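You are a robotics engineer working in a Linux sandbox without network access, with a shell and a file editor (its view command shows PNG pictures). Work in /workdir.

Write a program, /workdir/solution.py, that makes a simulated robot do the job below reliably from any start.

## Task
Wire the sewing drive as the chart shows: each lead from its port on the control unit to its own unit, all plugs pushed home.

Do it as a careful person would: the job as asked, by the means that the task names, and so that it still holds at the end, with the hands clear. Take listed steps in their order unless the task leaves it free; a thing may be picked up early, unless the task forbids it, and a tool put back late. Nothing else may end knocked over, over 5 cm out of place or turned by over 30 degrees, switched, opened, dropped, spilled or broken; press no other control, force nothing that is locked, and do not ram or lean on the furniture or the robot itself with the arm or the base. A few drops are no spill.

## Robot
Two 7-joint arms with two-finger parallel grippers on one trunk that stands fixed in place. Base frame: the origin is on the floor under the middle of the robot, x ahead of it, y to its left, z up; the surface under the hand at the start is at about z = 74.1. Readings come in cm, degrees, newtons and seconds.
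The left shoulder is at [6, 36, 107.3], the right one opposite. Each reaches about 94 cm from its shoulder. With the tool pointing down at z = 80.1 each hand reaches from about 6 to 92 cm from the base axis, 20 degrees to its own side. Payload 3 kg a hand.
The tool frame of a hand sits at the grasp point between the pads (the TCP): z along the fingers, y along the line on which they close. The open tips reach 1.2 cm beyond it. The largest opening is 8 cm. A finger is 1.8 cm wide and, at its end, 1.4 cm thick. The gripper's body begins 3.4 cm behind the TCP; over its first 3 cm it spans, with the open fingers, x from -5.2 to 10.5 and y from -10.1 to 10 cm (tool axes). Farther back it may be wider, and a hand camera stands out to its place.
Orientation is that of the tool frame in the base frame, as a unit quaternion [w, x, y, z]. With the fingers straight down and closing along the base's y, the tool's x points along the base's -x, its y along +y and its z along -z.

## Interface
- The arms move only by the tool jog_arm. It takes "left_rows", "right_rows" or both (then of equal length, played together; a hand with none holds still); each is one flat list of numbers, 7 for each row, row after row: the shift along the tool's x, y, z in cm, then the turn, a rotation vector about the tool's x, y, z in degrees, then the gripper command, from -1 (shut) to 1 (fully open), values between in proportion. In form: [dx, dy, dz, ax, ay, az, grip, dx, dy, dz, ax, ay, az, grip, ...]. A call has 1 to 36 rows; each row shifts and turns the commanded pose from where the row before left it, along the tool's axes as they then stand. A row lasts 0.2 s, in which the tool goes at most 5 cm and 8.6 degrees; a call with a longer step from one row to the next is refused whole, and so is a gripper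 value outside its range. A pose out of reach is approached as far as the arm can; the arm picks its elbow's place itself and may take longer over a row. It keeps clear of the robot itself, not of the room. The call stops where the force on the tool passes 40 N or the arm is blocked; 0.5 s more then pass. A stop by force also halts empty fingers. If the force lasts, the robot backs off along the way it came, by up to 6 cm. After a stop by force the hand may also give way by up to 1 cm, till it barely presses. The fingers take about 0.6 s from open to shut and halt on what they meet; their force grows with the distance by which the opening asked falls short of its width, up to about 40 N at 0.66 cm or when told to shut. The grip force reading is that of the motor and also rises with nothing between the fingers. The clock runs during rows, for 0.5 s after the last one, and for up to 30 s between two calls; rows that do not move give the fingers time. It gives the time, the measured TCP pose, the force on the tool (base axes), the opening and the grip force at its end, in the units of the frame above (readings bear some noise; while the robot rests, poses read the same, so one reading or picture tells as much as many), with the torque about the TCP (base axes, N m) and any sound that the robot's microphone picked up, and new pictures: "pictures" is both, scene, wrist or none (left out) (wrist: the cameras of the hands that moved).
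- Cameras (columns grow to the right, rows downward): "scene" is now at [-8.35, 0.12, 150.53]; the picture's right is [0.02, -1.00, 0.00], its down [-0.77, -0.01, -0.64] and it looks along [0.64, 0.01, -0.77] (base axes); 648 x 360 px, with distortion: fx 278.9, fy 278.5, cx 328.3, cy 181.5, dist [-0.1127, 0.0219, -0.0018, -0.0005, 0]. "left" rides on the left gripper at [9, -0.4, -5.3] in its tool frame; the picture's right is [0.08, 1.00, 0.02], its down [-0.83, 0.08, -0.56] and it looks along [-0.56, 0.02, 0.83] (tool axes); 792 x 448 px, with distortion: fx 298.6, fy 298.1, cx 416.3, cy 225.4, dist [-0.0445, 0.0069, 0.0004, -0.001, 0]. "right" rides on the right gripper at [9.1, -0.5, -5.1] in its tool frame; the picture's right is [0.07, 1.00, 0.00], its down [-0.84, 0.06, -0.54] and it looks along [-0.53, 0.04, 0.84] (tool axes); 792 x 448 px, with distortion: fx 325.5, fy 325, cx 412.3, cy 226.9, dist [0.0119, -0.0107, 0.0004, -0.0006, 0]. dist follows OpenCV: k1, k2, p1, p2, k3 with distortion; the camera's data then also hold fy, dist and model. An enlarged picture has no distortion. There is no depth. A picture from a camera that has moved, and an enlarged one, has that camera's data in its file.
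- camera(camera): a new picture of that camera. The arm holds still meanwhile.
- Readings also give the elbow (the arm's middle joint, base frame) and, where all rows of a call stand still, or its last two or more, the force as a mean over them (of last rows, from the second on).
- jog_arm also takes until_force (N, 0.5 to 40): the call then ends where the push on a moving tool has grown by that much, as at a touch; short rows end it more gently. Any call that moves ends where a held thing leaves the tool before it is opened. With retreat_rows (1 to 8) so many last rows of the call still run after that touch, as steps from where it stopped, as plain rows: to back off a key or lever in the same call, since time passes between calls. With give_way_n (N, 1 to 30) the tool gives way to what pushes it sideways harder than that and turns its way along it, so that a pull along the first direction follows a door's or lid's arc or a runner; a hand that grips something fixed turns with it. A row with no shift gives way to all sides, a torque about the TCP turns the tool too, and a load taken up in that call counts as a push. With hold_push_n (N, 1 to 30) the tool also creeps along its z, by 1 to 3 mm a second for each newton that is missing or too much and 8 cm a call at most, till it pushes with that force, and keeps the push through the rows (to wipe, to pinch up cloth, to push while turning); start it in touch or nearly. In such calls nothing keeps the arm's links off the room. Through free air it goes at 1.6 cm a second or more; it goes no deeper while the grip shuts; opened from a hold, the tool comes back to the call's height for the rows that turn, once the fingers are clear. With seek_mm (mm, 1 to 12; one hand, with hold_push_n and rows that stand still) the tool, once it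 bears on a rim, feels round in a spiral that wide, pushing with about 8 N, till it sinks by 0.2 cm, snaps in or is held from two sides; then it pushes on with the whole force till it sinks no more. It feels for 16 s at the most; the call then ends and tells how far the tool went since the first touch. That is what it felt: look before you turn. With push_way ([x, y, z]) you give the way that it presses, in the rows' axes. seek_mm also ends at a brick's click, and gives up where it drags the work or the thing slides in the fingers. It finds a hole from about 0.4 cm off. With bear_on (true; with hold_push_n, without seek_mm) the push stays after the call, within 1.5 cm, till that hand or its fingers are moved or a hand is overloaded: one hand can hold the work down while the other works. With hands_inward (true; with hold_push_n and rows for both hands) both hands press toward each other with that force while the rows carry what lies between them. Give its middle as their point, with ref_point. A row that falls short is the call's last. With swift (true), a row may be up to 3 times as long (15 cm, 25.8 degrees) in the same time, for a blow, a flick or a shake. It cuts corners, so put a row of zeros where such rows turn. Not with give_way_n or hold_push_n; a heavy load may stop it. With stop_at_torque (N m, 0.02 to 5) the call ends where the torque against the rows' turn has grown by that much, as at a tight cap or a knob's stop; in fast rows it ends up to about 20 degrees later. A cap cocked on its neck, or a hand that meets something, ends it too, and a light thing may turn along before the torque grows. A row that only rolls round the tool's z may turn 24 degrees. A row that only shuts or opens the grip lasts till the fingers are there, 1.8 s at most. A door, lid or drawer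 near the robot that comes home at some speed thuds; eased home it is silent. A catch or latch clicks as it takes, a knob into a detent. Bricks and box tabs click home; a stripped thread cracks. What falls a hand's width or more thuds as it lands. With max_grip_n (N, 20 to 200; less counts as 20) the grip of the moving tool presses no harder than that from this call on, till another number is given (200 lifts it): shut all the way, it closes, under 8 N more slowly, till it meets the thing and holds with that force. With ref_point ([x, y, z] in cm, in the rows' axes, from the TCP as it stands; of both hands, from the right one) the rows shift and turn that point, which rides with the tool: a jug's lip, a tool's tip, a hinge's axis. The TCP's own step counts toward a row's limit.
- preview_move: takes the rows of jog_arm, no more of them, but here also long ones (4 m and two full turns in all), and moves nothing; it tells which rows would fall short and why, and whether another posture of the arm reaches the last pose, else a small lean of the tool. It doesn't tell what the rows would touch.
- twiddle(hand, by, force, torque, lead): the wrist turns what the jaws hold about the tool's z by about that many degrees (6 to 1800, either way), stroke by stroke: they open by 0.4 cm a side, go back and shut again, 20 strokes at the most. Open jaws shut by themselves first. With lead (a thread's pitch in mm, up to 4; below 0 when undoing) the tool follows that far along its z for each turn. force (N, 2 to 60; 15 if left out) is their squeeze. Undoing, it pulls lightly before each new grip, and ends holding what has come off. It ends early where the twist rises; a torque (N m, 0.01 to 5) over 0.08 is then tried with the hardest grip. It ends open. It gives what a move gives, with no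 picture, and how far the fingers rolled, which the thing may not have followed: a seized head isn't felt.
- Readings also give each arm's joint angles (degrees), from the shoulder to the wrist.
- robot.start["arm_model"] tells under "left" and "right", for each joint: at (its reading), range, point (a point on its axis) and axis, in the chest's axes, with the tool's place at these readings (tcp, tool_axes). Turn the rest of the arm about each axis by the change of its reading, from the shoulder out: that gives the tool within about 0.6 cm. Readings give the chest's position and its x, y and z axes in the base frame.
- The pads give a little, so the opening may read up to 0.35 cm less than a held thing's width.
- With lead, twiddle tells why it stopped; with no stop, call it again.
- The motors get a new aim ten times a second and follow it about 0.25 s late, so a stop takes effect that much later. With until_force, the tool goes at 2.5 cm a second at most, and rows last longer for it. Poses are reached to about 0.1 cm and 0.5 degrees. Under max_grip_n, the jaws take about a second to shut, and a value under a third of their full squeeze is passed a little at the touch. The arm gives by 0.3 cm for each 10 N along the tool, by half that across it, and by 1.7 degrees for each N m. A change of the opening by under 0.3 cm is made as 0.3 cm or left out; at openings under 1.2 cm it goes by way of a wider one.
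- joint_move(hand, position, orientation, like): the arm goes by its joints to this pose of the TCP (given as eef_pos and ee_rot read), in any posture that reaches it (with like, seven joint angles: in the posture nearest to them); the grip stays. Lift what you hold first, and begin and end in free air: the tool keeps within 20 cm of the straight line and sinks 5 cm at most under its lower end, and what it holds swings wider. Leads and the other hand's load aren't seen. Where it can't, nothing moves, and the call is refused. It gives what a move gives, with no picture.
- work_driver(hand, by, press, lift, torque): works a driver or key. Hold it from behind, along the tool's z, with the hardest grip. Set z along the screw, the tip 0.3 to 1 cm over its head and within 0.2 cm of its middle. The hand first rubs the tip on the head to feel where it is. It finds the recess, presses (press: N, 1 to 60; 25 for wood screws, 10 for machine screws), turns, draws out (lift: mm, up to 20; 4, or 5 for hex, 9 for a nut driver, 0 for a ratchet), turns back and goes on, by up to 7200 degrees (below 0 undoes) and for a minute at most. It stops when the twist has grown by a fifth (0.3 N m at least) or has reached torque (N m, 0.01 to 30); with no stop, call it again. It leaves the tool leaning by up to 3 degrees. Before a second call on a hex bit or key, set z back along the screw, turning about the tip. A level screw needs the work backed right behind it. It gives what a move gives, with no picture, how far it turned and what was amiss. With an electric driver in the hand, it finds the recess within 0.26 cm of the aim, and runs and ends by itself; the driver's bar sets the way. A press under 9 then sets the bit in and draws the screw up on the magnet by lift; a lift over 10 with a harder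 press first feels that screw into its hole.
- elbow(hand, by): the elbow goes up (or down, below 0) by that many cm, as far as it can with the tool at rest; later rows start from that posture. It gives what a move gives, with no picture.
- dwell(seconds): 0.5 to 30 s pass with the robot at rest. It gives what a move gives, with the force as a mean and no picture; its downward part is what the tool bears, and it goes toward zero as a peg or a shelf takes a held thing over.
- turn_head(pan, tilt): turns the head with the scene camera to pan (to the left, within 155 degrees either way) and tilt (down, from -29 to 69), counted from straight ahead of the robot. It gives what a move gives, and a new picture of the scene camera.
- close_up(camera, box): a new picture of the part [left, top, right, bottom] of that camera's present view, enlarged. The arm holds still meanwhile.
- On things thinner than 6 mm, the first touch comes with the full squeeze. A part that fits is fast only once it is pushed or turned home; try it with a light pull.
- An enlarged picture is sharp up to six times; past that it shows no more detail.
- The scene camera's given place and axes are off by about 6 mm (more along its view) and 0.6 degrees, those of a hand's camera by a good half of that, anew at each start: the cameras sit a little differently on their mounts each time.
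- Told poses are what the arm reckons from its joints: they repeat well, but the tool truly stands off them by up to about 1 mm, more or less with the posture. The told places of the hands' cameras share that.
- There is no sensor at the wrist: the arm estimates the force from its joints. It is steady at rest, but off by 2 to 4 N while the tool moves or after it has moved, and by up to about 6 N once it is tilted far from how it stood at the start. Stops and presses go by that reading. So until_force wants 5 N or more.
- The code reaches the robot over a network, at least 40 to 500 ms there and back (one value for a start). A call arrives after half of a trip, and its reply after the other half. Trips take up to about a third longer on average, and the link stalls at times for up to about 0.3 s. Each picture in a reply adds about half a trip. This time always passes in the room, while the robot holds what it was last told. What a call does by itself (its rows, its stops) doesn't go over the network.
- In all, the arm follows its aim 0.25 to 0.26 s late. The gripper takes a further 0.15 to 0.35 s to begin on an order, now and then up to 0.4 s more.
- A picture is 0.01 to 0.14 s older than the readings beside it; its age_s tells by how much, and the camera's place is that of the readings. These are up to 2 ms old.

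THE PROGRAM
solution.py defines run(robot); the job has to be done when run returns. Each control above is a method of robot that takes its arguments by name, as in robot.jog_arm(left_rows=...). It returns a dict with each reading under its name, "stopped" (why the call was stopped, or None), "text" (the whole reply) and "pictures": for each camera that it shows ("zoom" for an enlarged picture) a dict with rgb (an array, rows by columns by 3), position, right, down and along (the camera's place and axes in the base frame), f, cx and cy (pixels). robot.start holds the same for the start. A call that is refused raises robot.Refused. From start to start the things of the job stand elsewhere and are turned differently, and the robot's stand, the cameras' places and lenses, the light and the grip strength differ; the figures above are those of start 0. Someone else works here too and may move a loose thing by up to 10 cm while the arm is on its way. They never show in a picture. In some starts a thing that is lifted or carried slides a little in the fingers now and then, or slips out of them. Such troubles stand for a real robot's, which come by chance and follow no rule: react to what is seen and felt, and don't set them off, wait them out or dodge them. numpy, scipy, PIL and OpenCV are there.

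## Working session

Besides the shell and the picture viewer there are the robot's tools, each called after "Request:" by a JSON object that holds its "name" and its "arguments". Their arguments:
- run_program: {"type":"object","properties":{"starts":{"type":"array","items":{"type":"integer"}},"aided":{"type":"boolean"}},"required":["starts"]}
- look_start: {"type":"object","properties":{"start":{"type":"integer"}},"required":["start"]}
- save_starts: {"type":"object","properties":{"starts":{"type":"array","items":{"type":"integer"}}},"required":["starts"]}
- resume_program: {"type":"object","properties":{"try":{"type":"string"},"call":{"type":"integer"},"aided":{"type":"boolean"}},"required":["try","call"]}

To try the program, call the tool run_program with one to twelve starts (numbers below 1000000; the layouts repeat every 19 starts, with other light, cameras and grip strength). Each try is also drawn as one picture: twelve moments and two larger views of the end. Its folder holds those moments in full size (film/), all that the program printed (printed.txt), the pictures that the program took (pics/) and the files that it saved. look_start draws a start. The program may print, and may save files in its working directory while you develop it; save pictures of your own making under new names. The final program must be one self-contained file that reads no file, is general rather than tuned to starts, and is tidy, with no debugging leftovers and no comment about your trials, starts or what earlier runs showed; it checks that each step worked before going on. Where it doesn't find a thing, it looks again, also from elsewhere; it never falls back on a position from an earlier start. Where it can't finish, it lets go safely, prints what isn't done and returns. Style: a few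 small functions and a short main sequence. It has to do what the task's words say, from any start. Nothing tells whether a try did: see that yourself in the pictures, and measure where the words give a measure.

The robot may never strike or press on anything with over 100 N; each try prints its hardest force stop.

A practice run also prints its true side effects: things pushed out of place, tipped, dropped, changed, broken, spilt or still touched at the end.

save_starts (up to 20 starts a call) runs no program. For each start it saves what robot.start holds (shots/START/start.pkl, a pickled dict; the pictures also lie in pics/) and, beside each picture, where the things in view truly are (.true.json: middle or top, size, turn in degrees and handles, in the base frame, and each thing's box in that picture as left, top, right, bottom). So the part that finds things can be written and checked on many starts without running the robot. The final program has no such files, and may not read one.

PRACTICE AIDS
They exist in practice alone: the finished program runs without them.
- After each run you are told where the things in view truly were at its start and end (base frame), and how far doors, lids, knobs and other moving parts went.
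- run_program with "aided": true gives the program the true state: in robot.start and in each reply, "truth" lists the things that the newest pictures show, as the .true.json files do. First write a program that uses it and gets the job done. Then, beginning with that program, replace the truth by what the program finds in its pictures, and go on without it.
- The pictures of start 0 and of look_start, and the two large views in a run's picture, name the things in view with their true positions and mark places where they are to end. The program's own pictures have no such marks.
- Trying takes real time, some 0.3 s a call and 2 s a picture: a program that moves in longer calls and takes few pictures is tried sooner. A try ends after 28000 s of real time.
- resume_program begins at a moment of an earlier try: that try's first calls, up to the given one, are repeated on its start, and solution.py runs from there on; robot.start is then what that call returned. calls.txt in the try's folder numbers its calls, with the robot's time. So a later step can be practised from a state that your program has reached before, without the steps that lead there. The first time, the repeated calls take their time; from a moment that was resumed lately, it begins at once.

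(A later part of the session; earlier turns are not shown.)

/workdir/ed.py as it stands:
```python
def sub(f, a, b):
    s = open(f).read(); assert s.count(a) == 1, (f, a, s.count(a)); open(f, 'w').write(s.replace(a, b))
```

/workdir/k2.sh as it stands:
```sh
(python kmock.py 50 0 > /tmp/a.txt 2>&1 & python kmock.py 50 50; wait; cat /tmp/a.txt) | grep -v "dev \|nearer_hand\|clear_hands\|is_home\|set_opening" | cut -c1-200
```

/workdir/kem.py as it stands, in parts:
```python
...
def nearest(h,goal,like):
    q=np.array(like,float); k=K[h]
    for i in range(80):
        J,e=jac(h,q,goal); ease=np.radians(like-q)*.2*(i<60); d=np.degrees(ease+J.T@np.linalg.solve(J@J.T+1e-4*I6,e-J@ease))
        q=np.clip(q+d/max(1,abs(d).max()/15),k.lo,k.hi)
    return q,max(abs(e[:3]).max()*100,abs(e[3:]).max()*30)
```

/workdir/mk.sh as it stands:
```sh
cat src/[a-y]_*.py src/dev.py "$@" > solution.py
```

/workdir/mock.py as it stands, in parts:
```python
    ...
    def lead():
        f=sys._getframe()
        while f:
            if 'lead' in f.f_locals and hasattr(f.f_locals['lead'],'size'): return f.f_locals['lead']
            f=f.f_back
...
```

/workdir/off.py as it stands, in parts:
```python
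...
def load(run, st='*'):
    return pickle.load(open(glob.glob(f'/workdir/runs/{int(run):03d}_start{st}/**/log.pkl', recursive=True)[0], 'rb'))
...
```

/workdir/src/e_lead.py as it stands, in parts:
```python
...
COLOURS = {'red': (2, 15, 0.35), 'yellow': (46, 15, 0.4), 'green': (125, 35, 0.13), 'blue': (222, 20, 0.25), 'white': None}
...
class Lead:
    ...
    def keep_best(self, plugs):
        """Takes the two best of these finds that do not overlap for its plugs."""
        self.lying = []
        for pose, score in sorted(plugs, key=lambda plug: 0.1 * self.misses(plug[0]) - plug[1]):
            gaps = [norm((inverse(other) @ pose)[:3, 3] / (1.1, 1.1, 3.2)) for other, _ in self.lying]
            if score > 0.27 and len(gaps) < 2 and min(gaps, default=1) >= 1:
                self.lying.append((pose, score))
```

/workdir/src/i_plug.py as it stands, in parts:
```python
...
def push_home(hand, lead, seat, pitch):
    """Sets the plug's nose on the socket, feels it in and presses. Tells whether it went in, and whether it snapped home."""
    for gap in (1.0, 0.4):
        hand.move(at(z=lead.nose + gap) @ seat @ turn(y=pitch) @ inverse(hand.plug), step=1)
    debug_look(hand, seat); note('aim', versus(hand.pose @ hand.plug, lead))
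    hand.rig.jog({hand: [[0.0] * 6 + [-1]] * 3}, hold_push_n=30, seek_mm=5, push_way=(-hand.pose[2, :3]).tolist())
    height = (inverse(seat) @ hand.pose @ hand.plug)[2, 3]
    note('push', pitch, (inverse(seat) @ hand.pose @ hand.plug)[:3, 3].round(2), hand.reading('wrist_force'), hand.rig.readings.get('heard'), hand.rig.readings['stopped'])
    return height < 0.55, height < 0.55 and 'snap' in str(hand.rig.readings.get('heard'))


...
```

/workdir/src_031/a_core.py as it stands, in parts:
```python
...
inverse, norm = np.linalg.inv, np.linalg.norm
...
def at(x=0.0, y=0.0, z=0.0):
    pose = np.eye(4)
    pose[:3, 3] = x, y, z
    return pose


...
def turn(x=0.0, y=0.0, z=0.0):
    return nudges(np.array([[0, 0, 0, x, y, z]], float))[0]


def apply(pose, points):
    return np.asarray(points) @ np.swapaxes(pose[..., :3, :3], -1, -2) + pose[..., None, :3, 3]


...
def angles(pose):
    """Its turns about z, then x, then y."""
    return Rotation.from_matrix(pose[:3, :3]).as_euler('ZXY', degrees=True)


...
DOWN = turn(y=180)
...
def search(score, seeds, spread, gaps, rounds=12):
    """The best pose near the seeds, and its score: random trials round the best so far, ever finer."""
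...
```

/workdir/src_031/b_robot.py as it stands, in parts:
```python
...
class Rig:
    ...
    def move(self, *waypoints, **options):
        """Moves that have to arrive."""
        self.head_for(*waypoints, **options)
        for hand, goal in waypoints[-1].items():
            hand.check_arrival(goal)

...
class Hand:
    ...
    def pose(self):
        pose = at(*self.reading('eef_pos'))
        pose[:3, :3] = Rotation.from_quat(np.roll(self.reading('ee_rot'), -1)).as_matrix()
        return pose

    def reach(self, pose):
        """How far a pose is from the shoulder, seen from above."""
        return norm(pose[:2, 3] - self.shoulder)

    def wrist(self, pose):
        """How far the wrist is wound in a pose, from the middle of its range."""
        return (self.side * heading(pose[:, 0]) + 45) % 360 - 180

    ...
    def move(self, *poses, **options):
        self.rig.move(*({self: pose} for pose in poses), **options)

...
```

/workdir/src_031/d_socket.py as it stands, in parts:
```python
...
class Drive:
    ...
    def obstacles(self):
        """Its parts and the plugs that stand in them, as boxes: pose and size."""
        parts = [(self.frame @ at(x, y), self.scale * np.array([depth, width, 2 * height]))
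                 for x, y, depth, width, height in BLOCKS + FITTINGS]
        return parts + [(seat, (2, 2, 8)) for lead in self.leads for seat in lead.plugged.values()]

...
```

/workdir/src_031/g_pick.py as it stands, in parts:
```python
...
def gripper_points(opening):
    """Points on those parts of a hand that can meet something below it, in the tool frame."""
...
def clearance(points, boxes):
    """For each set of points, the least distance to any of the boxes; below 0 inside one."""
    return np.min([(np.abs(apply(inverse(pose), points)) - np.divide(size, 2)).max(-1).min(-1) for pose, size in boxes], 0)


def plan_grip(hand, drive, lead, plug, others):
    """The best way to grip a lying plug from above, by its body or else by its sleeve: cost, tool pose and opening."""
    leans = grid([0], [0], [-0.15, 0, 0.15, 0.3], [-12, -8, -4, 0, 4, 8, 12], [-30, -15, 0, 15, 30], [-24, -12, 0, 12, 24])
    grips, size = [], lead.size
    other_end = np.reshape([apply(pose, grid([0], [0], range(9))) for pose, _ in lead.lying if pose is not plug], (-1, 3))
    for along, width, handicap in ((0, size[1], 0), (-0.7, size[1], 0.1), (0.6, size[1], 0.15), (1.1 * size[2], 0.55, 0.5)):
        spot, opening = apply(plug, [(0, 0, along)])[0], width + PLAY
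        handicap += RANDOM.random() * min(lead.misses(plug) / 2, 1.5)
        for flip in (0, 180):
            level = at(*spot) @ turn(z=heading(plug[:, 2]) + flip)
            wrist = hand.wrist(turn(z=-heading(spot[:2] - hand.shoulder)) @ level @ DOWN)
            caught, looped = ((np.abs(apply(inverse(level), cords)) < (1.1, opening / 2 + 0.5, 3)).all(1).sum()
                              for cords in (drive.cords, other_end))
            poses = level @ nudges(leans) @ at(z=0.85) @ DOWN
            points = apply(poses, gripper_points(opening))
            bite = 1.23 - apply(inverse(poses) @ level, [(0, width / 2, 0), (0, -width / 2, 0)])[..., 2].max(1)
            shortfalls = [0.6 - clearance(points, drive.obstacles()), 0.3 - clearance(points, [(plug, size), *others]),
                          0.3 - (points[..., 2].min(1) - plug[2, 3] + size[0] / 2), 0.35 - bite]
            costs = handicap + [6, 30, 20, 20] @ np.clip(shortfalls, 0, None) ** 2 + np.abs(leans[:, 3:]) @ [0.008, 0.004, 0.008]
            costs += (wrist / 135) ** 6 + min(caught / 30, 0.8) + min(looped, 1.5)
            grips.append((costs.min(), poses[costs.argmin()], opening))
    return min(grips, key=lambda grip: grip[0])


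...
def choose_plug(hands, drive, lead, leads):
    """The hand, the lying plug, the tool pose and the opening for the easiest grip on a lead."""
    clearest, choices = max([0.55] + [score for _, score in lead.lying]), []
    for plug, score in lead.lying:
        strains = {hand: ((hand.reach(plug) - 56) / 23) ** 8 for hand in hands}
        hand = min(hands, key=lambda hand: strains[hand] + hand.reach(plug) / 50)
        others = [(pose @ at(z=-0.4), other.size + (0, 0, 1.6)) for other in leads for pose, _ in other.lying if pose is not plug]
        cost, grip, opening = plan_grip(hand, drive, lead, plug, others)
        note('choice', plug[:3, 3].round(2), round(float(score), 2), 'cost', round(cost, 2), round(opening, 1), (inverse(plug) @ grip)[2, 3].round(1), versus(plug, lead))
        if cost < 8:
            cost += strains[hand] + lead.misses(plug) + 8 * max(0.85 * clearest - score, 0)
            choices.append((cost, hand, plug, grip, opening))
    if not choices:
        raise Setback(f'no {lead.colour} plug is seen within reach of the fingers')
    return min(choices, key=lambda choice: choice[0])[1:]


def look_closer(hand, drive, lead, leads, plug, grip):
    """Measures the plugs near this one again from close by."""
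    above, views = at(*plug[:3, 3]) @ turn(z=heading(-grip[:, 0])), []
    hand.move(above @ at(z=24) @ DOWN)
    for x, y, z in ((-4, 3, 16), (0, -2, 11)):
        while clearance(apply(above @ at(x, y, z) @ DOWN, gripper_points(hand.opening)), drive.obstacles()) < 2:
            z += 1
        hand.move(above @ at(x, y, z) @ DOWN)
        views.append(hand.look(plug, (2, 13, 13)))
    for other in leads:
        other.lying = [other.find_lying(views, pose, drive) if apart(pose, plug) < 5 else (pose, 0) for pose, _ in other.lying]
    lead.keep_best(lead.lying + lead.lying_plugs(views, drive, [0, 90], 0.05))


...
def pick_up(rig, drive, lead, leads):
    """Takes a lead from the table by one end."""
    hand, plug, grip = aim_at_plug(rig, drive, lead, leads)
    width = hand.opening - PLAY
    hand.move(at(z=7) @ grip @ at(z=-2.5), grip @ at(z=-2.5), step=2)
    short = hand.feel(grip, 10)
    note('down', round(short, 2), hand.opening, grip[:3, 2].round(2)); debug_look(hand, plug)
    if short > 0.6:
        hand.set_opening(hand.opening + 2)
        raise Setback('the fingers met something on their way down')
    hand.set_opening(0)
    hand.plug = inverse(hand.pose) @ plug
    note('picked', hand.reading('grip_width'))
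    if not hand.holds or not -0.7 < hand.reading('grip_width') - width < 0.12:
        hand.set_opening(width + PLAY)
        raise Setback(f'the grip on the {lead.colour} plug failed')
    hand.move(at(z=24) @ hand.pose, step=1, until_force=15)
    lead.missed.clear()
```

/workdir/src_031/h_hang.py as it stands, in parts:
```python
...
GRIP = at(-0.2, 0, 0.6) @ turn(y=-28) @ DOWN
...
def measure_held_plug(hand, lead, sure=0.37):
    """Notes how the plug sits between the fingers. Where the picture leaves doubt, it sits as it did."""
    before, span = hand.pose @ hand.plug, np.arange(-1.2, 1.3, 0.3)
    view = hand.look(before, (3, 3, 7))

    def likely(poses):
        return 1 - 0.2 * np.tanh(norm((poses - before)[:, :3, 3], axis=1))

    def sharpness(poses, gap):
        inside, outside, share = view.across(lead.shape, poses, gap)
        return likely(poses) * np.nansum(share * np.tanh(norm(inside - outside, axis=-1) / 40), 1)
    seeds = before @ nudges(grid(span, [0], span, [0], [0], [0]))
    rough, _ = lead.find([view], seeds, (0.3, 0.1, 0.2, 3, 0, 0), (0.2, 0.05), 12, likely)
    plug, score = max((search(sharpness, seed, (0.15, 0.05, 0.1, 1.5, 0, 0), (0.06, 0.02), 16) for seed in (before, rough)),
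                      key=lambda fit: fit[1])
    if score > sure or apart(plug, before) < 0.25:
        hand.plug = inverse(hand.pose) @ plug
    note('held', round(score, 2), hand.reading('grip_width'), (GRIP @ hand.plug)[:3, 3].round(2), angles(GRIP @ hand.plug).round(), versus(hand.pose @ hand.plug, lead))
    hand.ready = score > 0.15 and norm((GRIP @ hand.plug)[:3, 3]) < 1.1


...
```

```bash
cd /workdir && cat kmock.py; cat kem.py | head -50; python - <<'E'
import pickle,numpy as np
F=pickle.load(open('frames.pkl','rb'))
for k in (F if isinstance(F,dict) else range(len(F))):
    f=F[k]; f=f[0] if isinstance(f,tuple) else f
    print(k,np.round(f[:2,3],0),round(np.degrees(np.arctan2(f[1,0],f[0,0]))),end=' | ')
E
```

```text
# kinematic dry runs: kmock.py N [SEED0]  -> where the arms come near their joint limits
import sys, os, collections, contextlib, io
os.environ['OPENBLAS_NUM_THREADS']='1'
from kem import *
import glob
src=''.join(open(f).read() for f in sorted(glob.glob('/workdir/'+os.environ.get('SRC','src')+'/[a-y]_*.py')))
S0=pickle.load(open('/workdir/shots/0/start.pkl','rb'))
G={}; exec(compile(src,'src','exec'),G); at,turn,inverse=G['at'],G['turn'],G['inverse']
for n in 'note versus joints debug_look debug_scene debug_setback'.split(): G[n]=lambda *a:''
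class Stuck(Exception): pass
def site():
    f=sys._getframe(); out=[]
    while f:
        if f.f_code.co_filename=='src' and f.f_code.co_name not in('call','glide','jog','move','head_for','travel','feel','attempt','next_step','work_on'): out.append(f'{f.f_code.co_name}+{f.f_lineno-f.f_code.co_firstlineno}')
        f=f.f_back
    return '<'.join(out[:2])
STAT=collections.defaultdict(list); TRACE=[]
class Robot:
    class Refused(Exception): pass
    def __init__(s):
        s.start=S0; s.r={k:v for k,v in S0.items() if k!='pictures'}; s.q={h:K[h].at.copy() for h in K}; s.p={h:fk(h,s.q[h])[0] for h in K}; s.lead=None
    def put(s,h,p):
        s.p[h]=p; s.r[h+'_eef_pos']=p[:3,3].tolist(); s.r[h+'_ee_rot']=np.roll(Rot.from_matrix(p[:3,:3]).as_quat(),1).tolist(); s.r[h+'_joint angles']=s.q[h].tolist()
        TRACE.append((site(),h,s.q[h].round().astype(int).tolist()))
    def jog_arm(s,**k):
        s.r=dict(s.r,stopped=None,text='',heard='snap')
        for h in K:
            if h+'_rows' in k:
                rows=np.reshape(k[h+'_rows'],(-1,7)); p=last=s.p[h]; least=(99,None)
                for i,n in enumerate(G['nudges'](rows[:,:6])):
                    p=p@n
                    if i==len(rows)-1 or abs(p-last)[:3,3].max()>1.5 or abs(p-last)[:3,:3].max()>.05:
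                        s.q[h],err=step(h,s.q[h],p,3); last=p; r=room(h,s.q[h])
                        if err>.5: r=r-9
                        if r.min()<least[0]: least=(r.min(),r.argmin()+1)
                        if err>.5: s.put(h,p); STAT[site()].append(least[0]); raise Stuck(site(),int(least[1]),h,s.q[h].round().astype(int).tolist())
                STAT[site()].append(least[0])
                p=at(z=-1.4*('seek_mm' in k))@p; s.put(h,p)
                w=4*rows[-1,6]+4; s.r[h+'_grip_width']=w if w else min(s.r[h+'_grip_width'],s.lead.size[1]-.08)
        s.r['time']+=len(rows)*.2+.7
        return s.r
    def joint_move(s,hand,position,orientation,like):
        s.r=dict(s.r,stopped=None,text=''); p=at(*position); p[:3,:3]=Rot.from_quat(np.roll(orientation,-1)).as_matrix()
        q,err=nearest(hand,p,np.array(like,float))
        if err>.1: STAT['noik '+site()].append(-9); raise s.Refused()
        P=np.array([fk(hand,s.q[hand]+(q-s.q[hand])*t)[0][:3,3] for t in np.linspace(0,1,9)]); L=np.linspace(P[0],P[-1],40)
        dev=np.linalg.norm(P[:,None]-L,axis=2).min(1).max(); sink=min(P[0,2],P[-1,2])-P[:,2].min()
        STAT['dev '+site()].append(-dev); STAT['sink '+site()].append(-sink)
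        if dev>20 or sink>5: raise s.Refused()
        s.q[hand]=q; s.put(hand,p); s.r['time']+=2; return s.r
def job(seed,show=False):
    R=np.random.default_rng(seed); TRACE.clear()
    robot=Robot(); rig=G['Rig'](robot); d=G['Drive'].__new__(G['Drive'])
    x,y=R.choice([49,52,56,61,66,70.5]),R.uniform(-19,9); y=min(y,-3) if x>66 else y
    d.frame=at(x,y,74.1+R.uniform(-1,1))@turn(z=np.clip(y*.3+R.normal()*3,-8,8)); d.scale=R.uniform(.96,1.11); d.middle=-(d.frame@at(-12))[1,3]/d.frame[1,1]
    d.cords=G['apply'](d.frame,np.c_[R.uniform(-20,-5,70),R.uniform(-40,40,70),np.zeros(70)])
    G['Hand'].look=lambda *a:None; d.leads=[]
    def find(s,views,seeds,*a,**k):
        if np.ndim(seeds)==3: s.found=seeds[len(seeds)//2-1]*0+at(*seeds[:,:3,3].mean(0)+R.normal(size=3)*[1.5,1.5,1])@turn(z=G['heading'](seeds[0][:,0]))@turn(R.normal()*8,R.choice([-3,-15,-15,-28])+R.normal()*3)@turn(z=R.normal()*(15 if R.random()<.6 else 50))
        return getattr(s,'found',seeds) if a[0][0] else seeds,.6
    G['Lead'].find=find; G['hangs_still']=lambda *a:True; G['find_socket']=lambda v,s,g,*a,**k:g
    def held(hand,lead,*a): hand.ready=True
    G['measure_held_plug']=held
    lead=robot.lead=G['Lead']('red',R.integers(5),d.scale); hand=rig.hands[R.integers(2)]
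    info=(seed,int(x),round(y),int(lead.slot),hand.name)
    try:
        G['clear_hands'](rig,d)
        if R.random()<.3: G['clear_port'](rig,d,lead)
        plug=d.frame@at(R.uniform(-19,-5),d.middle+hand.side*R.uniform(0,30),.7)@turn(z=90*(hand.side if R.random()<.7 else -hand.side)+R.normal()*20)@turn(y=90)
        hand=min(rig.hands,key=lambda h:((h.reach(plug)-56)/23)**8+h.reach(plug)/50)
        _,grip,hand.opening=G['plan_grip'](hand,d,lead,plug,[]); hand.move(at(*plug[:3,3])@turn(z=G['heading'](-grip[:,0]))@at(z=24)@G['DOWN'],at(z=7)@grip,grip); hand.set_opening(0); hand.plug=inverse(grip)@plug; hand.move(at(z=24)@grip)
        for i in range(9):
            if len(lead.plugged)<2:
                with contextlib.suppress(G['Setback']): G['next_step'](rig,d,lead)
        G['clear_hands'](rig,d)
        for seat in lead.plugged.values(): G['is_home'](rig,d,lead,seat)
    except Stuck as s: return info,s.args
    return info,None
if __name__=='__main__':
    if sys.argv[1]=='show':
        print(job(int(sys.argv[2])))
        for t in TRACE[-int(sys.argv[3]):]: print(*t)
        sys.exit()
    n,s0=int(sys.argv[1]),int((sys.argv+[0])[2]); bad=collections.defaultdict(list)
    for seed in range(s0,s0+n):
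        info,r=job(seed)
        if r: bad[r[:2]].append((info,r[2:]))
    print('stuck',sum(map(len,bad.values())),'of',n)
    for k,v in sorted(bad.items(),key=lambda kv:-len(kv[1])): print(len(v),*k,*v[0],'x:',sorted(i[0][1] for i in v)[::max(1,len(v)//5)])
    for k,v in STAT.items():
        if np.percentile(v,2)<(6 if ' ' not in k else -2): print('   ',k,len(v),np.percentile(v,[0,2,10,50]).round().astype(int))
import pickle, numpy as np
from scipy.spatial.transform import Rotation as Rot
exec(open('/workdir/kin.py').read())
_S=pickle.load(open('/workdir/shots/0/start.pkl','rb')); K={h:Kin(_S,h) for h in('left','right')}
for k in K.values():
    k.axes/=np.linalg.norm(k.axes,axis=1,keepdims=True)
    k.X=np.zeros((7,4,4))
    for j in range(7):
        k.X[j,:3,:3]=np.cross(np.eye(3),k.axes[j]); k.X[j,:3,3]=-np.cross(k.axes[j],k.points[j])
    k.X2=k.X@k.X; k.M=np.eye(4); k.M[:3,:3]=Rot.from_matrix(k.R).as_matrix(); k.M[:3,3]=k.tcp
    k.PW=np.stack([np.c_[k.points,np.ones(7)],np.c_[k.axes,np.zeros(7)]],-1)
I4,I6=np.eye(4),np.eye(6)
def fk(h,q):
    k=K[h]; a=np.radians(q-k.at)[:,None,None]; E=I4+np.sin(a)*k.X+(1-np.cos(a))*k.X2
    for j in range(1,7): E[j]=E[j-1]@E[j]
    PW=E@k.PW; return E[6]@k.M,PW[:,:3,0],PW[:,:3,1]
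def swivel(h,q):
    T,P,W=fk(h,q); s,e,w=P[0],P[3],P[4]; a=(w-s)/np.linalg.norm(w-s); u=np.array([0,0,1.]); u=u-a*(u@a); u/=np.linalg.norm(u); v=np.cross(u,a)*(1 if h=='left' else -1)
    return np.degrees(np.arctan2((e-s)@v,(e-s)@u))
def jac(h,q,goal):
    T,P,W=fk(h,q); D=goal[:3,:3]@T[:3,:3].T; e=np.empty(6); e[:3]=(goal[:3,3]-T[:3,3])/100; e[3:]=(D[2,1]-D[1,2])/2,(D[0,2]-D[2,0])/2,(D[1,0]-D[0,1])/2
    if D.trace()<2.5: e[3:]=Rot.from_matrix(D).as_rotvec()
    r=(T[:3,3]-P)/100; J=np.empty((6,7)); J[3:]=W.T; J[:3]=(W[:,[1,2,0]]*r[:,[2,0,1]]-W[:,[2,0,1]]*r[:,[1,2,0]]).T
    return J,e
def step(h,q,goal,it=2):
    k=K[h]
    for i in range(14):
        J,e=jac(h,q,goal); err=max(abs(e[:3]).max()*100,abs(e[3:]).max()*30)
        if i and err<.1: break
        ease=np.radians(np.maximum(k.lo+30-q,0)-np.maximum(q-k.hi+30,0))*.3*(i==0)
        d=np.degrees(ease+J.T@np.linalg.solve(J@J.T+2e-4*I6,e-J@ease)); q=np.minimum(np.maximum(q+d/max(1,abs(d).max()/12),k.lo),k.hi)
    return q,err
def room(h,q): return np.minimum(q-K[h].lo,K[h].hi-q)
def nearest(h,goal,like):
    q=np.array(like,float); k=K[h]
    for i in range(80):
        J,e=jac(h,q,goal); ease=np.radians(like-q)*.2*(i<60); d=np.degrees(ease+J.T@np.linalg.solve(J@J.T+1e-4*I6,e-J@ease))
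        q=np.clip(q+d/max(1,abs(d).max()/15),k.lo,k.hi)
    return q,max(abs(e[:3]).max()*100,abs(e[3:]).max()*30)Traceback (most recent call last):
  File "<stdin>", line 5, in <module>
TypeError: list indices must be integers or slices, not tuple
```

```bash
cd /workdir && cat > /tmp/r.py <<'E'
import sys; sys.path.insert(0,'/workdir')
from kem import *
exec(open('/workdir/src/a_core.py').read())
print(K['right'].lo,K['right'].hi)
for lean in (0,-10,-20,15,30):
  out=[]
  for z in (75.5,82,86,91,99):
    ok=[]
    for r in range(14,98,1):
        goal=at(6+r,-36,z)@turn(y=-lean)@DOWN
        q,e=nearest('right',goal,np.array([0,20,0,110,0,20,0.]))
        if e<.3: ok.append(r)
    out.append((z,min(ok),max(ok)))
  print(lean,out)
F=pickle.load(open('/workdir/frames.pkl','rb')); print(type(F),type(F[0]),F[0])
E
python /tmp/r.py
```

```text
[-164.  -99. -164.    6. -164.  -33. -209.] [164.  99. 164. 174. 164. 179. 119.]
0 [(75.5, 27, 80), (82, 30, 80), (86, 30, 80), (91, 30, 80), (99, 26, 79)]
-10 [(75.5, 24, 76), (82, 26, 77), (86, 27, 77), (91, 26, 77), (99, 22, 75)]
-20 [(75.5, 21, 72), (82, 23, 73), (86, 23, 73), (91, 22, 73), (99, 17, 71)]
15 [(75.5, 31, 84), (82, 34, 85), (86, 35, 85), (91, 35, 86), (99, 33, 85)]
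30 [(75.5, 50, 87), (82, 43, 89), (86, 38, 89), (91, 39, 90), (99, 39, 89)]
<class 'dict'> <class 'list'> [array([[ 9.99745165e-01,  2.25744237e-02,  0.00000000e+00,
         6.36296429e+01],
       [-2.25744237e-02,  9.99745165e-01,  0.00000000e+00,
        -9.78210350e-01],
       [ 0.00000000e+00,  0.00000000e+00,  1.00000000e+00,
         7.41000000e+01],
       [ 0.00000000e+00,  0.00000000e+00,  0.00000000e+00,
         1.00000000e+00]]), np.float64(0.9999362647089345), array([[ 9.99745165e-01,  2.25744237e-02,  0.00000000e+00,
         7.05442361e+01],
       [-2.25744237e-02,  9.99745165e-01,  0.00000000e+00,
         2.75372542e+01],
       [ 0.00000000e+00,  0.00000000e+00,  1.00000000e+00,
         7.85684580e+01],
       [ 0.00000000e+00,  0.00000000e+00,  0.00000000e+00,
         1.00000000e+00]]), array([[ 9.99587703e-01,  2.87127727e-02,  0.00000000e+00,
         7.04026484e+01],
       [-2.87127727e-02,  9.99587703e-01,  0.00000000e+00,
         1.65309525e+01],
       [ 0.00000000e+00,  0.00000000e+00,  1.00000000e+00,
         7.79650845e+01],
       [ 0.00000000e+00,  0.00000000e+00,  0.00000000e+00,
         1.00000000e+00]]), array([[ 9.99894854e-01,  1.45010998e-02,  0.00000000e+00,
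         7.34997058e+01],
       [-1.45010998e-02,  9.99894854e-01,  0.00000000e+00,
        -1.24035048e+00],
       [ 0.00000000e+00,  0.00000000e+00,  1.00000000e+00,
         7.97566752e+01],
       [ 0.00000000e+00,  0.00000000e+00,  0.00000000e+00,
         1.00000000e+00]]), array([[ 9.99917160e-01,  1.28714060e-02,  0.00000000e+00,
         6.96323618e+01],
       [-1.28714060e-02,  9.99917160e-01,  0.00000000e+00,
        -1.97219482e+01],
       [ 0.00000000e+00,  0.00000000e+00,  1.00000000e+00,
         7.69799759e+01],
       [ 0.00000000e+00,  0.00000000e+00,  0.00000000e+00,
         1.00000000e+00]]), array([[ 9.99745165e-01,  2.25744237e-02,  0.00000000e+00,
         6.94272266e+01],
       [-2.25744237e-02,  9.99745165e-01,  0.00000000e+00,
        -3.12278324e+01],
       [ 0.00000000e+00,  0.00000000e+00,  1.00000000e+00,
         7.75041156e+01],
       [ 0.00000000e+00,  0.00000000e+00,  0.00000000e+00,
         1.00000000e+00]])]
```

```bash
cd /workdir && python - <<'E'
import glob,re,numpy as np,collections
D=collections.defaultdict(list)
for f in glob.glob('runs/03*_start*/notes.txt'):
    col=None;t0=None
    for l in open(f):
        w=l.split()
        if len(w)>2 and w[1]=='LEAD': col,t0=w[2],w[0]
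        m=re.search(r'choice \[.*?\] ([\d.]+) cost ([\d.]+).* true \[(.*?)\]',l)
        if m:
            d=np.linalg.norm([float(x) for x in m[3].split()])
            D[(col=='white','far' if w[0]==t0 else 'near',d<1)].append(float(m[1]))
for k in sorted(D): print(k,len(D[k]),np.sort(D[k])[:6],np.median(D[k]),np.sort(D[k])[-6:])
E
```

```text
(False, 'far', np.False_) 1 [0.53] 0.53 [0.53]
(False, 'far', np.True_) 153 [0.36 0.37 0.39 0.39 0.41 0.44] 0.6 [0.79 0.79 0.79 0.81 0.81 0.83]
(False, 'near', np.False_) 1 [0.38] 0.38 [0.38]
(False, 'near', np.True_) 150 [0.4  0.4  0.41 0.41 0.42 0.42] 0.555 [0.71 0.71 0.71 0.72 0.72 0.73]
(True, 'far', np.False_) 15 [0.42 0.43 0.43 0.43 0.44 0.44] 0.49 [0.5  0.53 0.53 0.54 0.54 0.6 ]
(True, 'far', np.True_) 59 [0.54 0.58 0.59 0.63 0.64 0.65] 0.73 [0.81 0.81 0.83 0.83 0.83 0.84]
(True, 'near', np.False_) 7 [0.27 0.28 0.29 0.29 0.3  0.31] 0.29 [0.28 0.29 0.29 0.3  0.31 0.75]
(True, 'near', np.True_) 59 [0.42 0.42 0.49 0.5  0.52 0.56] 0.66 [0.73 0.75 0.75 0.76 0.79 0.81]
```

```bash
cd /workdir && python - <<'E'
from ed import sub
sub('src/e_lead.py','''            if score > 0.27 and len(gaps) < 2 and min(gaps, default=1) >= 1:''','''            if score > (0.27 if COLOURS[self.colour] else 0.36) and len(gaps) < 2 and min(gaps, default=1) >= 1:''')
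sub('src/b_robot.py','''    def wrist(self, pose):''','''    def within_reach(self, pose):
        """The pose, shifted to where the upright tool is neither too near the shoulder nor too far from it."""
        return at(*(pose[:2, 3] - self.shoulder) * (np.clip(self.reach(pose), 32, 77) / self.reach(pose) - 1)) @ pose

    def wrist(self, pose):''')
sub('src/g_pick.py','''            costs += (wrist / 135) ** 6 + min(caught / 30, 0.8) + min(looped, 1.5)
''','''            stretch = norm(apply(poses, [(0, 0, -20)])[:, 0, :2] - hand.shoulder, axis=1)
            costs += (np.abs(stretch - 54.5) - 23.5).clip(0) + (wrist / 135) ** 6 + min(caught / 30, 0.8) + min(looped, 1.5)
''')
sub('src/g_pick.py','''            cost += strains[hand] + lead''','''            cost += min(strains[hand], 2) + lead''')
sub('src/g_pick.py','''    hand.move(above @ at(z=24) @ DOWN)
    for x, y, z in ((-4, 3, 16), (0, -2, 11)):
        while clearance(apply(above @ at(x, y, z) @ DOWN, gripper_points(hand.opening)), drive.obstacles()) < 2:
            z += 1
        hand.move(above @ at(x, y, z) @ DOWN)
''','''    hand.move(hand.within_reach(above @ at(z=24) @ DOWN))
    for offset in ((-4, 3, 16), (0, -2, 11)):
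        lookout = hand.within_reach(above @ at(*offset) @ DOWN)
        while clearance(apply(lookout, gripper_points(hand.opening)), drive.obstacles()) < 2:
            lookout = at(z=1) @ lookout
        hand.move(lookout)
''')
sub('src/g_pick.py','''    hand.move(at(z=7) @ grip @ at(z=-2.5), grip @ at(z=-2.5), step=2)
    short''','''    hand.move(at(z=7) @ grip @ at(z=-2.5), step=2)
    hand.move(grip @ at(z=-2.5), step=0.5, until_force=15)
    short''')
sub('src/i_plug.py','''    for gap in (1.0, 0.4):
        hand.move(at(z=lead.nose + gap) @ seat @ turn(y=pitch) @ inverse(hand.plug), step=1)
''','''    for gap in (1.0, 0.4):
        hand.move(at(z=lead.nose + gap) @ seat @ turn(y=pitch) @ inverse(hand.plug), step=0.5, until_force=15)
''')
sub('src/h_hang.py','''    hand.ready = score > 0.15 and norm((GRIP @ hand.plug)[:3, 3]) < 1.1
''','''    hand.ready = score > 0.15 and norm((GRIP @ hand.plug)[:3, 3]) < 1.1 and -15 < angles(GRIP @ hand.plug)[2] < 20
''')
E
grep -h " held " runs/03*_start*/notes.txt | python -c "
import sys,re,collections
c=collections.Counter()
for l in sys.stdin:
    m=re.search(r' held \S+ \S+ \[(.*?)\] \[(.*?)\]',l); c[int(float(m[2].split()[2]))]+=1
print(sorted(c.items()))"; cat mock.py | head -70
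```

```text
# smoke test: kinematic mock robot, vision stubbed, random failures.  usage: mock.py P_FAIL SEEDS
import sys, pickle, copy, numpy as np, os, io, contextlib
from scipy.spatial.transform import Rotation
src=open('/workdir/solution.py').read(); S0=pickle.load(open('/workdir/shots/0/start.pkl','rb'))
os.chdir('/tmp'); P=float(sys.argv[1]); called=set()
for seed in range(int(sys.argv[2])):
    G={}; exec(compile(src,'/workdir/solution.py','exec'),G); R=np.random.default_rng(seed); at,turn=G['at'],G['turn']
    def lead():
        f=sys._getframe()
        while f:
            if 'lead' in f.f_locals and hasattr(f.f_locals['lead'],'size'): return f.f_locals['lead']
            f=f.f_back
    class Robot:
        class Refused(Exception): pass
        def __init__(s):
            s.start=S0; s.r={k:v for k,v in S0.items() if k!='pictures'}
        def get(s,h):
            p=at(*s.r[h+'_eef_pos']); p[:3,:3]=Rotation.from_quat(np.roll(s.r[h+'_ee_rot'],-1)).as_matrix(); return p
        def jog_arm(s,**k):
            s.r=dict(s.r,stopped=None,text='',heard=None)
            if R.random()<P/10: s.r['stopped']='force'; return s.r
            for h in('left','right'):
                if h+'_rows' in k:
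                    rows=np.reshape(k[h+'_rows'],(-1,7)); p=s.get(h)
                    assert np.isfinite(rows).all() and abs(rows[:,6]).max()<=1 and np.linalg.norm(rows[:,:3],axis=1).max()<=5 and np.linalg.norm(rows[:,3:6],axis=1).max()<=8.6
                    for n in G['nudges'](rows[:,:6]): p=p@n
                    p[2,3]-=1.4*('seek_mm' in k)
                    s.r[h+'_eef_pos']=p[:3,3].tolist(); s.r[h+'_ee_rot']=np.roll(Rotation.from_matrix(p[:3,:3]).as_quat(),1).tolist()
                    w=4*rows[-1,6]+4; old=s.r[h+'_grip_width']
                    s.r[h+'_grip_width']=w if w else 0 if R.random()<P/10 else min(old,lead().size[1]-.08 if lead() else old)
            s.r['time']+=len(rows)*.2+.7
            if 'seek_mm' in k and R.random()>2*P: s.r['heard']='snap'
            __import__('json').dumps(k)
            assert k.get('hold_push_n',1)<=30 and 5<=k.get('until_force',5)<=40 and 1<=k.get('seek_mm',1)<=12
            return s.r
        def dwell(s,seconds): s.r=dict(s.r,time=s.r['time']+seconds); return s.r
        def joint_move(s,hand,position,orientation,like):
            if R.random()<P/3: raise s.Refused('no')
            s.r=dict(s.r,**{hand+'_eef_pos':position,hand+'_ee_rot':orientation}); return s.r
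        def camera(s,camera): return dict(s.r,pictures=S0['pictures'])
        def close_up(s,camera,box):
            __import__('json').dumps(box)
            return dict(s.r,pictures={'zoom':dict(S0['pictures'][camera])})
    def search(score,seeds,spread,gaps,rounds=12):
        seeds=np.reshape(seeds,(-1,4,4)); s=score(seeds[:3],gaps[0]); assert s.shape==(len(seeds[:3]),)
        return seeds[np.linalg.norm(seeds[:,:3,3]-seeds[:,:3,3].mean(0),axis=1).argmin()], .1 if R.random()<P/2 else .6
    G['search']=search; G['read_chart']=lambda *a:['red','green','yellow','blue','white']; G['LIMIT']=G['MOST']=1e9; G['ROUNDS']=20
    G['Lead'].lying_plugs=lambda s,v,d,*a:[(d.frame@at(-14,s.slot*12-24+j*5,.7)@turn(y=90),.6) for j in(0,1) if R.random()>P]
    G['save_log']=lambda:None; G['gaps_in']=lambda t:t>1; G['Drive'].shows_cord_on_port=lambda *a:R.random()<.2
    sys.setprofile(lambda f,e,a:called.add(f.f_code.co_name) if e=='call' else None) if P else 0
    r=Robot(); out=io.StringIO()
    with contextlib.redirect_stdout(out): G['run'](r)
    sys.setprofile(None); o=out.getvalue()
    print(seed,round(r.r['time']),o.count('Setback'),[l for l in o.split('\n') if l and 'Setback' not in l], G['NOTES'][-2][-900:] if 'CRASH' in o else '')
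import re
if P: print('never called:',[n for n in re.findall(r'def (\w+)',src) if n not in called])Traceback (most recent call last):
  File "<string>", line 5, in <module>
    m=re.search(r' held \S+ \S+ \[(.*?)\] \[(.*?)\]',l); c[int(float(m[2].split()[2]))]+=1
                                                                     ~^^^
TypeError: 'NoneType' object is not subscriptable
```

```bash
cd /workdir && sed -i "s/G\['Lead'\].find=find;/G['Lead'].find=G['Lead'].find_hanging=find;/" kmock.py && ./mk.sh && timeout 250 python -W ignore mock.py 0.2 3; sh k2.sh
```

```text
0 9 0 ['Not done: the drive or its chart was not found, so no lead is plugged in.'] 
1 888 8 [] 
2 1274 13 [] 
never called: ['shows_cord_on_port', 'gaps_in', 'blobs', 'lying_plugs', 'upright_bars', 'read_chart', 'on_chart', 'save_log', 'save_log']
stuck 0 of 50
    take_hanging_plug+4 100 [ 5  6 14 31]
    sink hang+8<present_plug+5 358 [-14  -4   0   0]
    present_plug+6<take_hanging_plug+6 124 [ 6  6 10 27]
    approach+5<plug_in+7 50 [ 4  6  8 31]
    take_hanging_plug+11 1 [0 0 0 0]
stuck 3 of 50
1 take_hanging_plug+20 4 (2, 70, -11, 1, 'left') ('left', [7, 51, -4, 31, 3, 98, -86]) x: [70]
1 push_home+3<plug_in+12 6 (14, 49, -9, 4, 'right') ('right', [2, 24, -4, 160, 3, -33, 3]) x: [49]
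1  1 (27, 49, -10, 3, 'right') ('right', [164, -10, -149, 166, -16, -9, -23]) x: [49]
     99 [-9  6  9 33]
    take_hanging_plug+4 97 [ 6  6 11 33]
    sink hang+8<present_plug+5 342 [-15 -13   0   0]
    present_plug+6<take_hanging_plug+6 107 [ 4  6  7 27]
    set_down+13 48 [ 0  2  6 28]
    approach+7<plug_in+7 190 [ 3  6 13 34]
    approach+5<plug_in+7 47 [ 2  4 10 31]
```

```bash
cd /workdir && ./mk.sh && grep -c "within_reach\|pale=" solution.py && ls runs | tail -3 && rm -rf src_032 && cp -r src src_032
```

```text
5
031_start54
031_start56
031_start57
```

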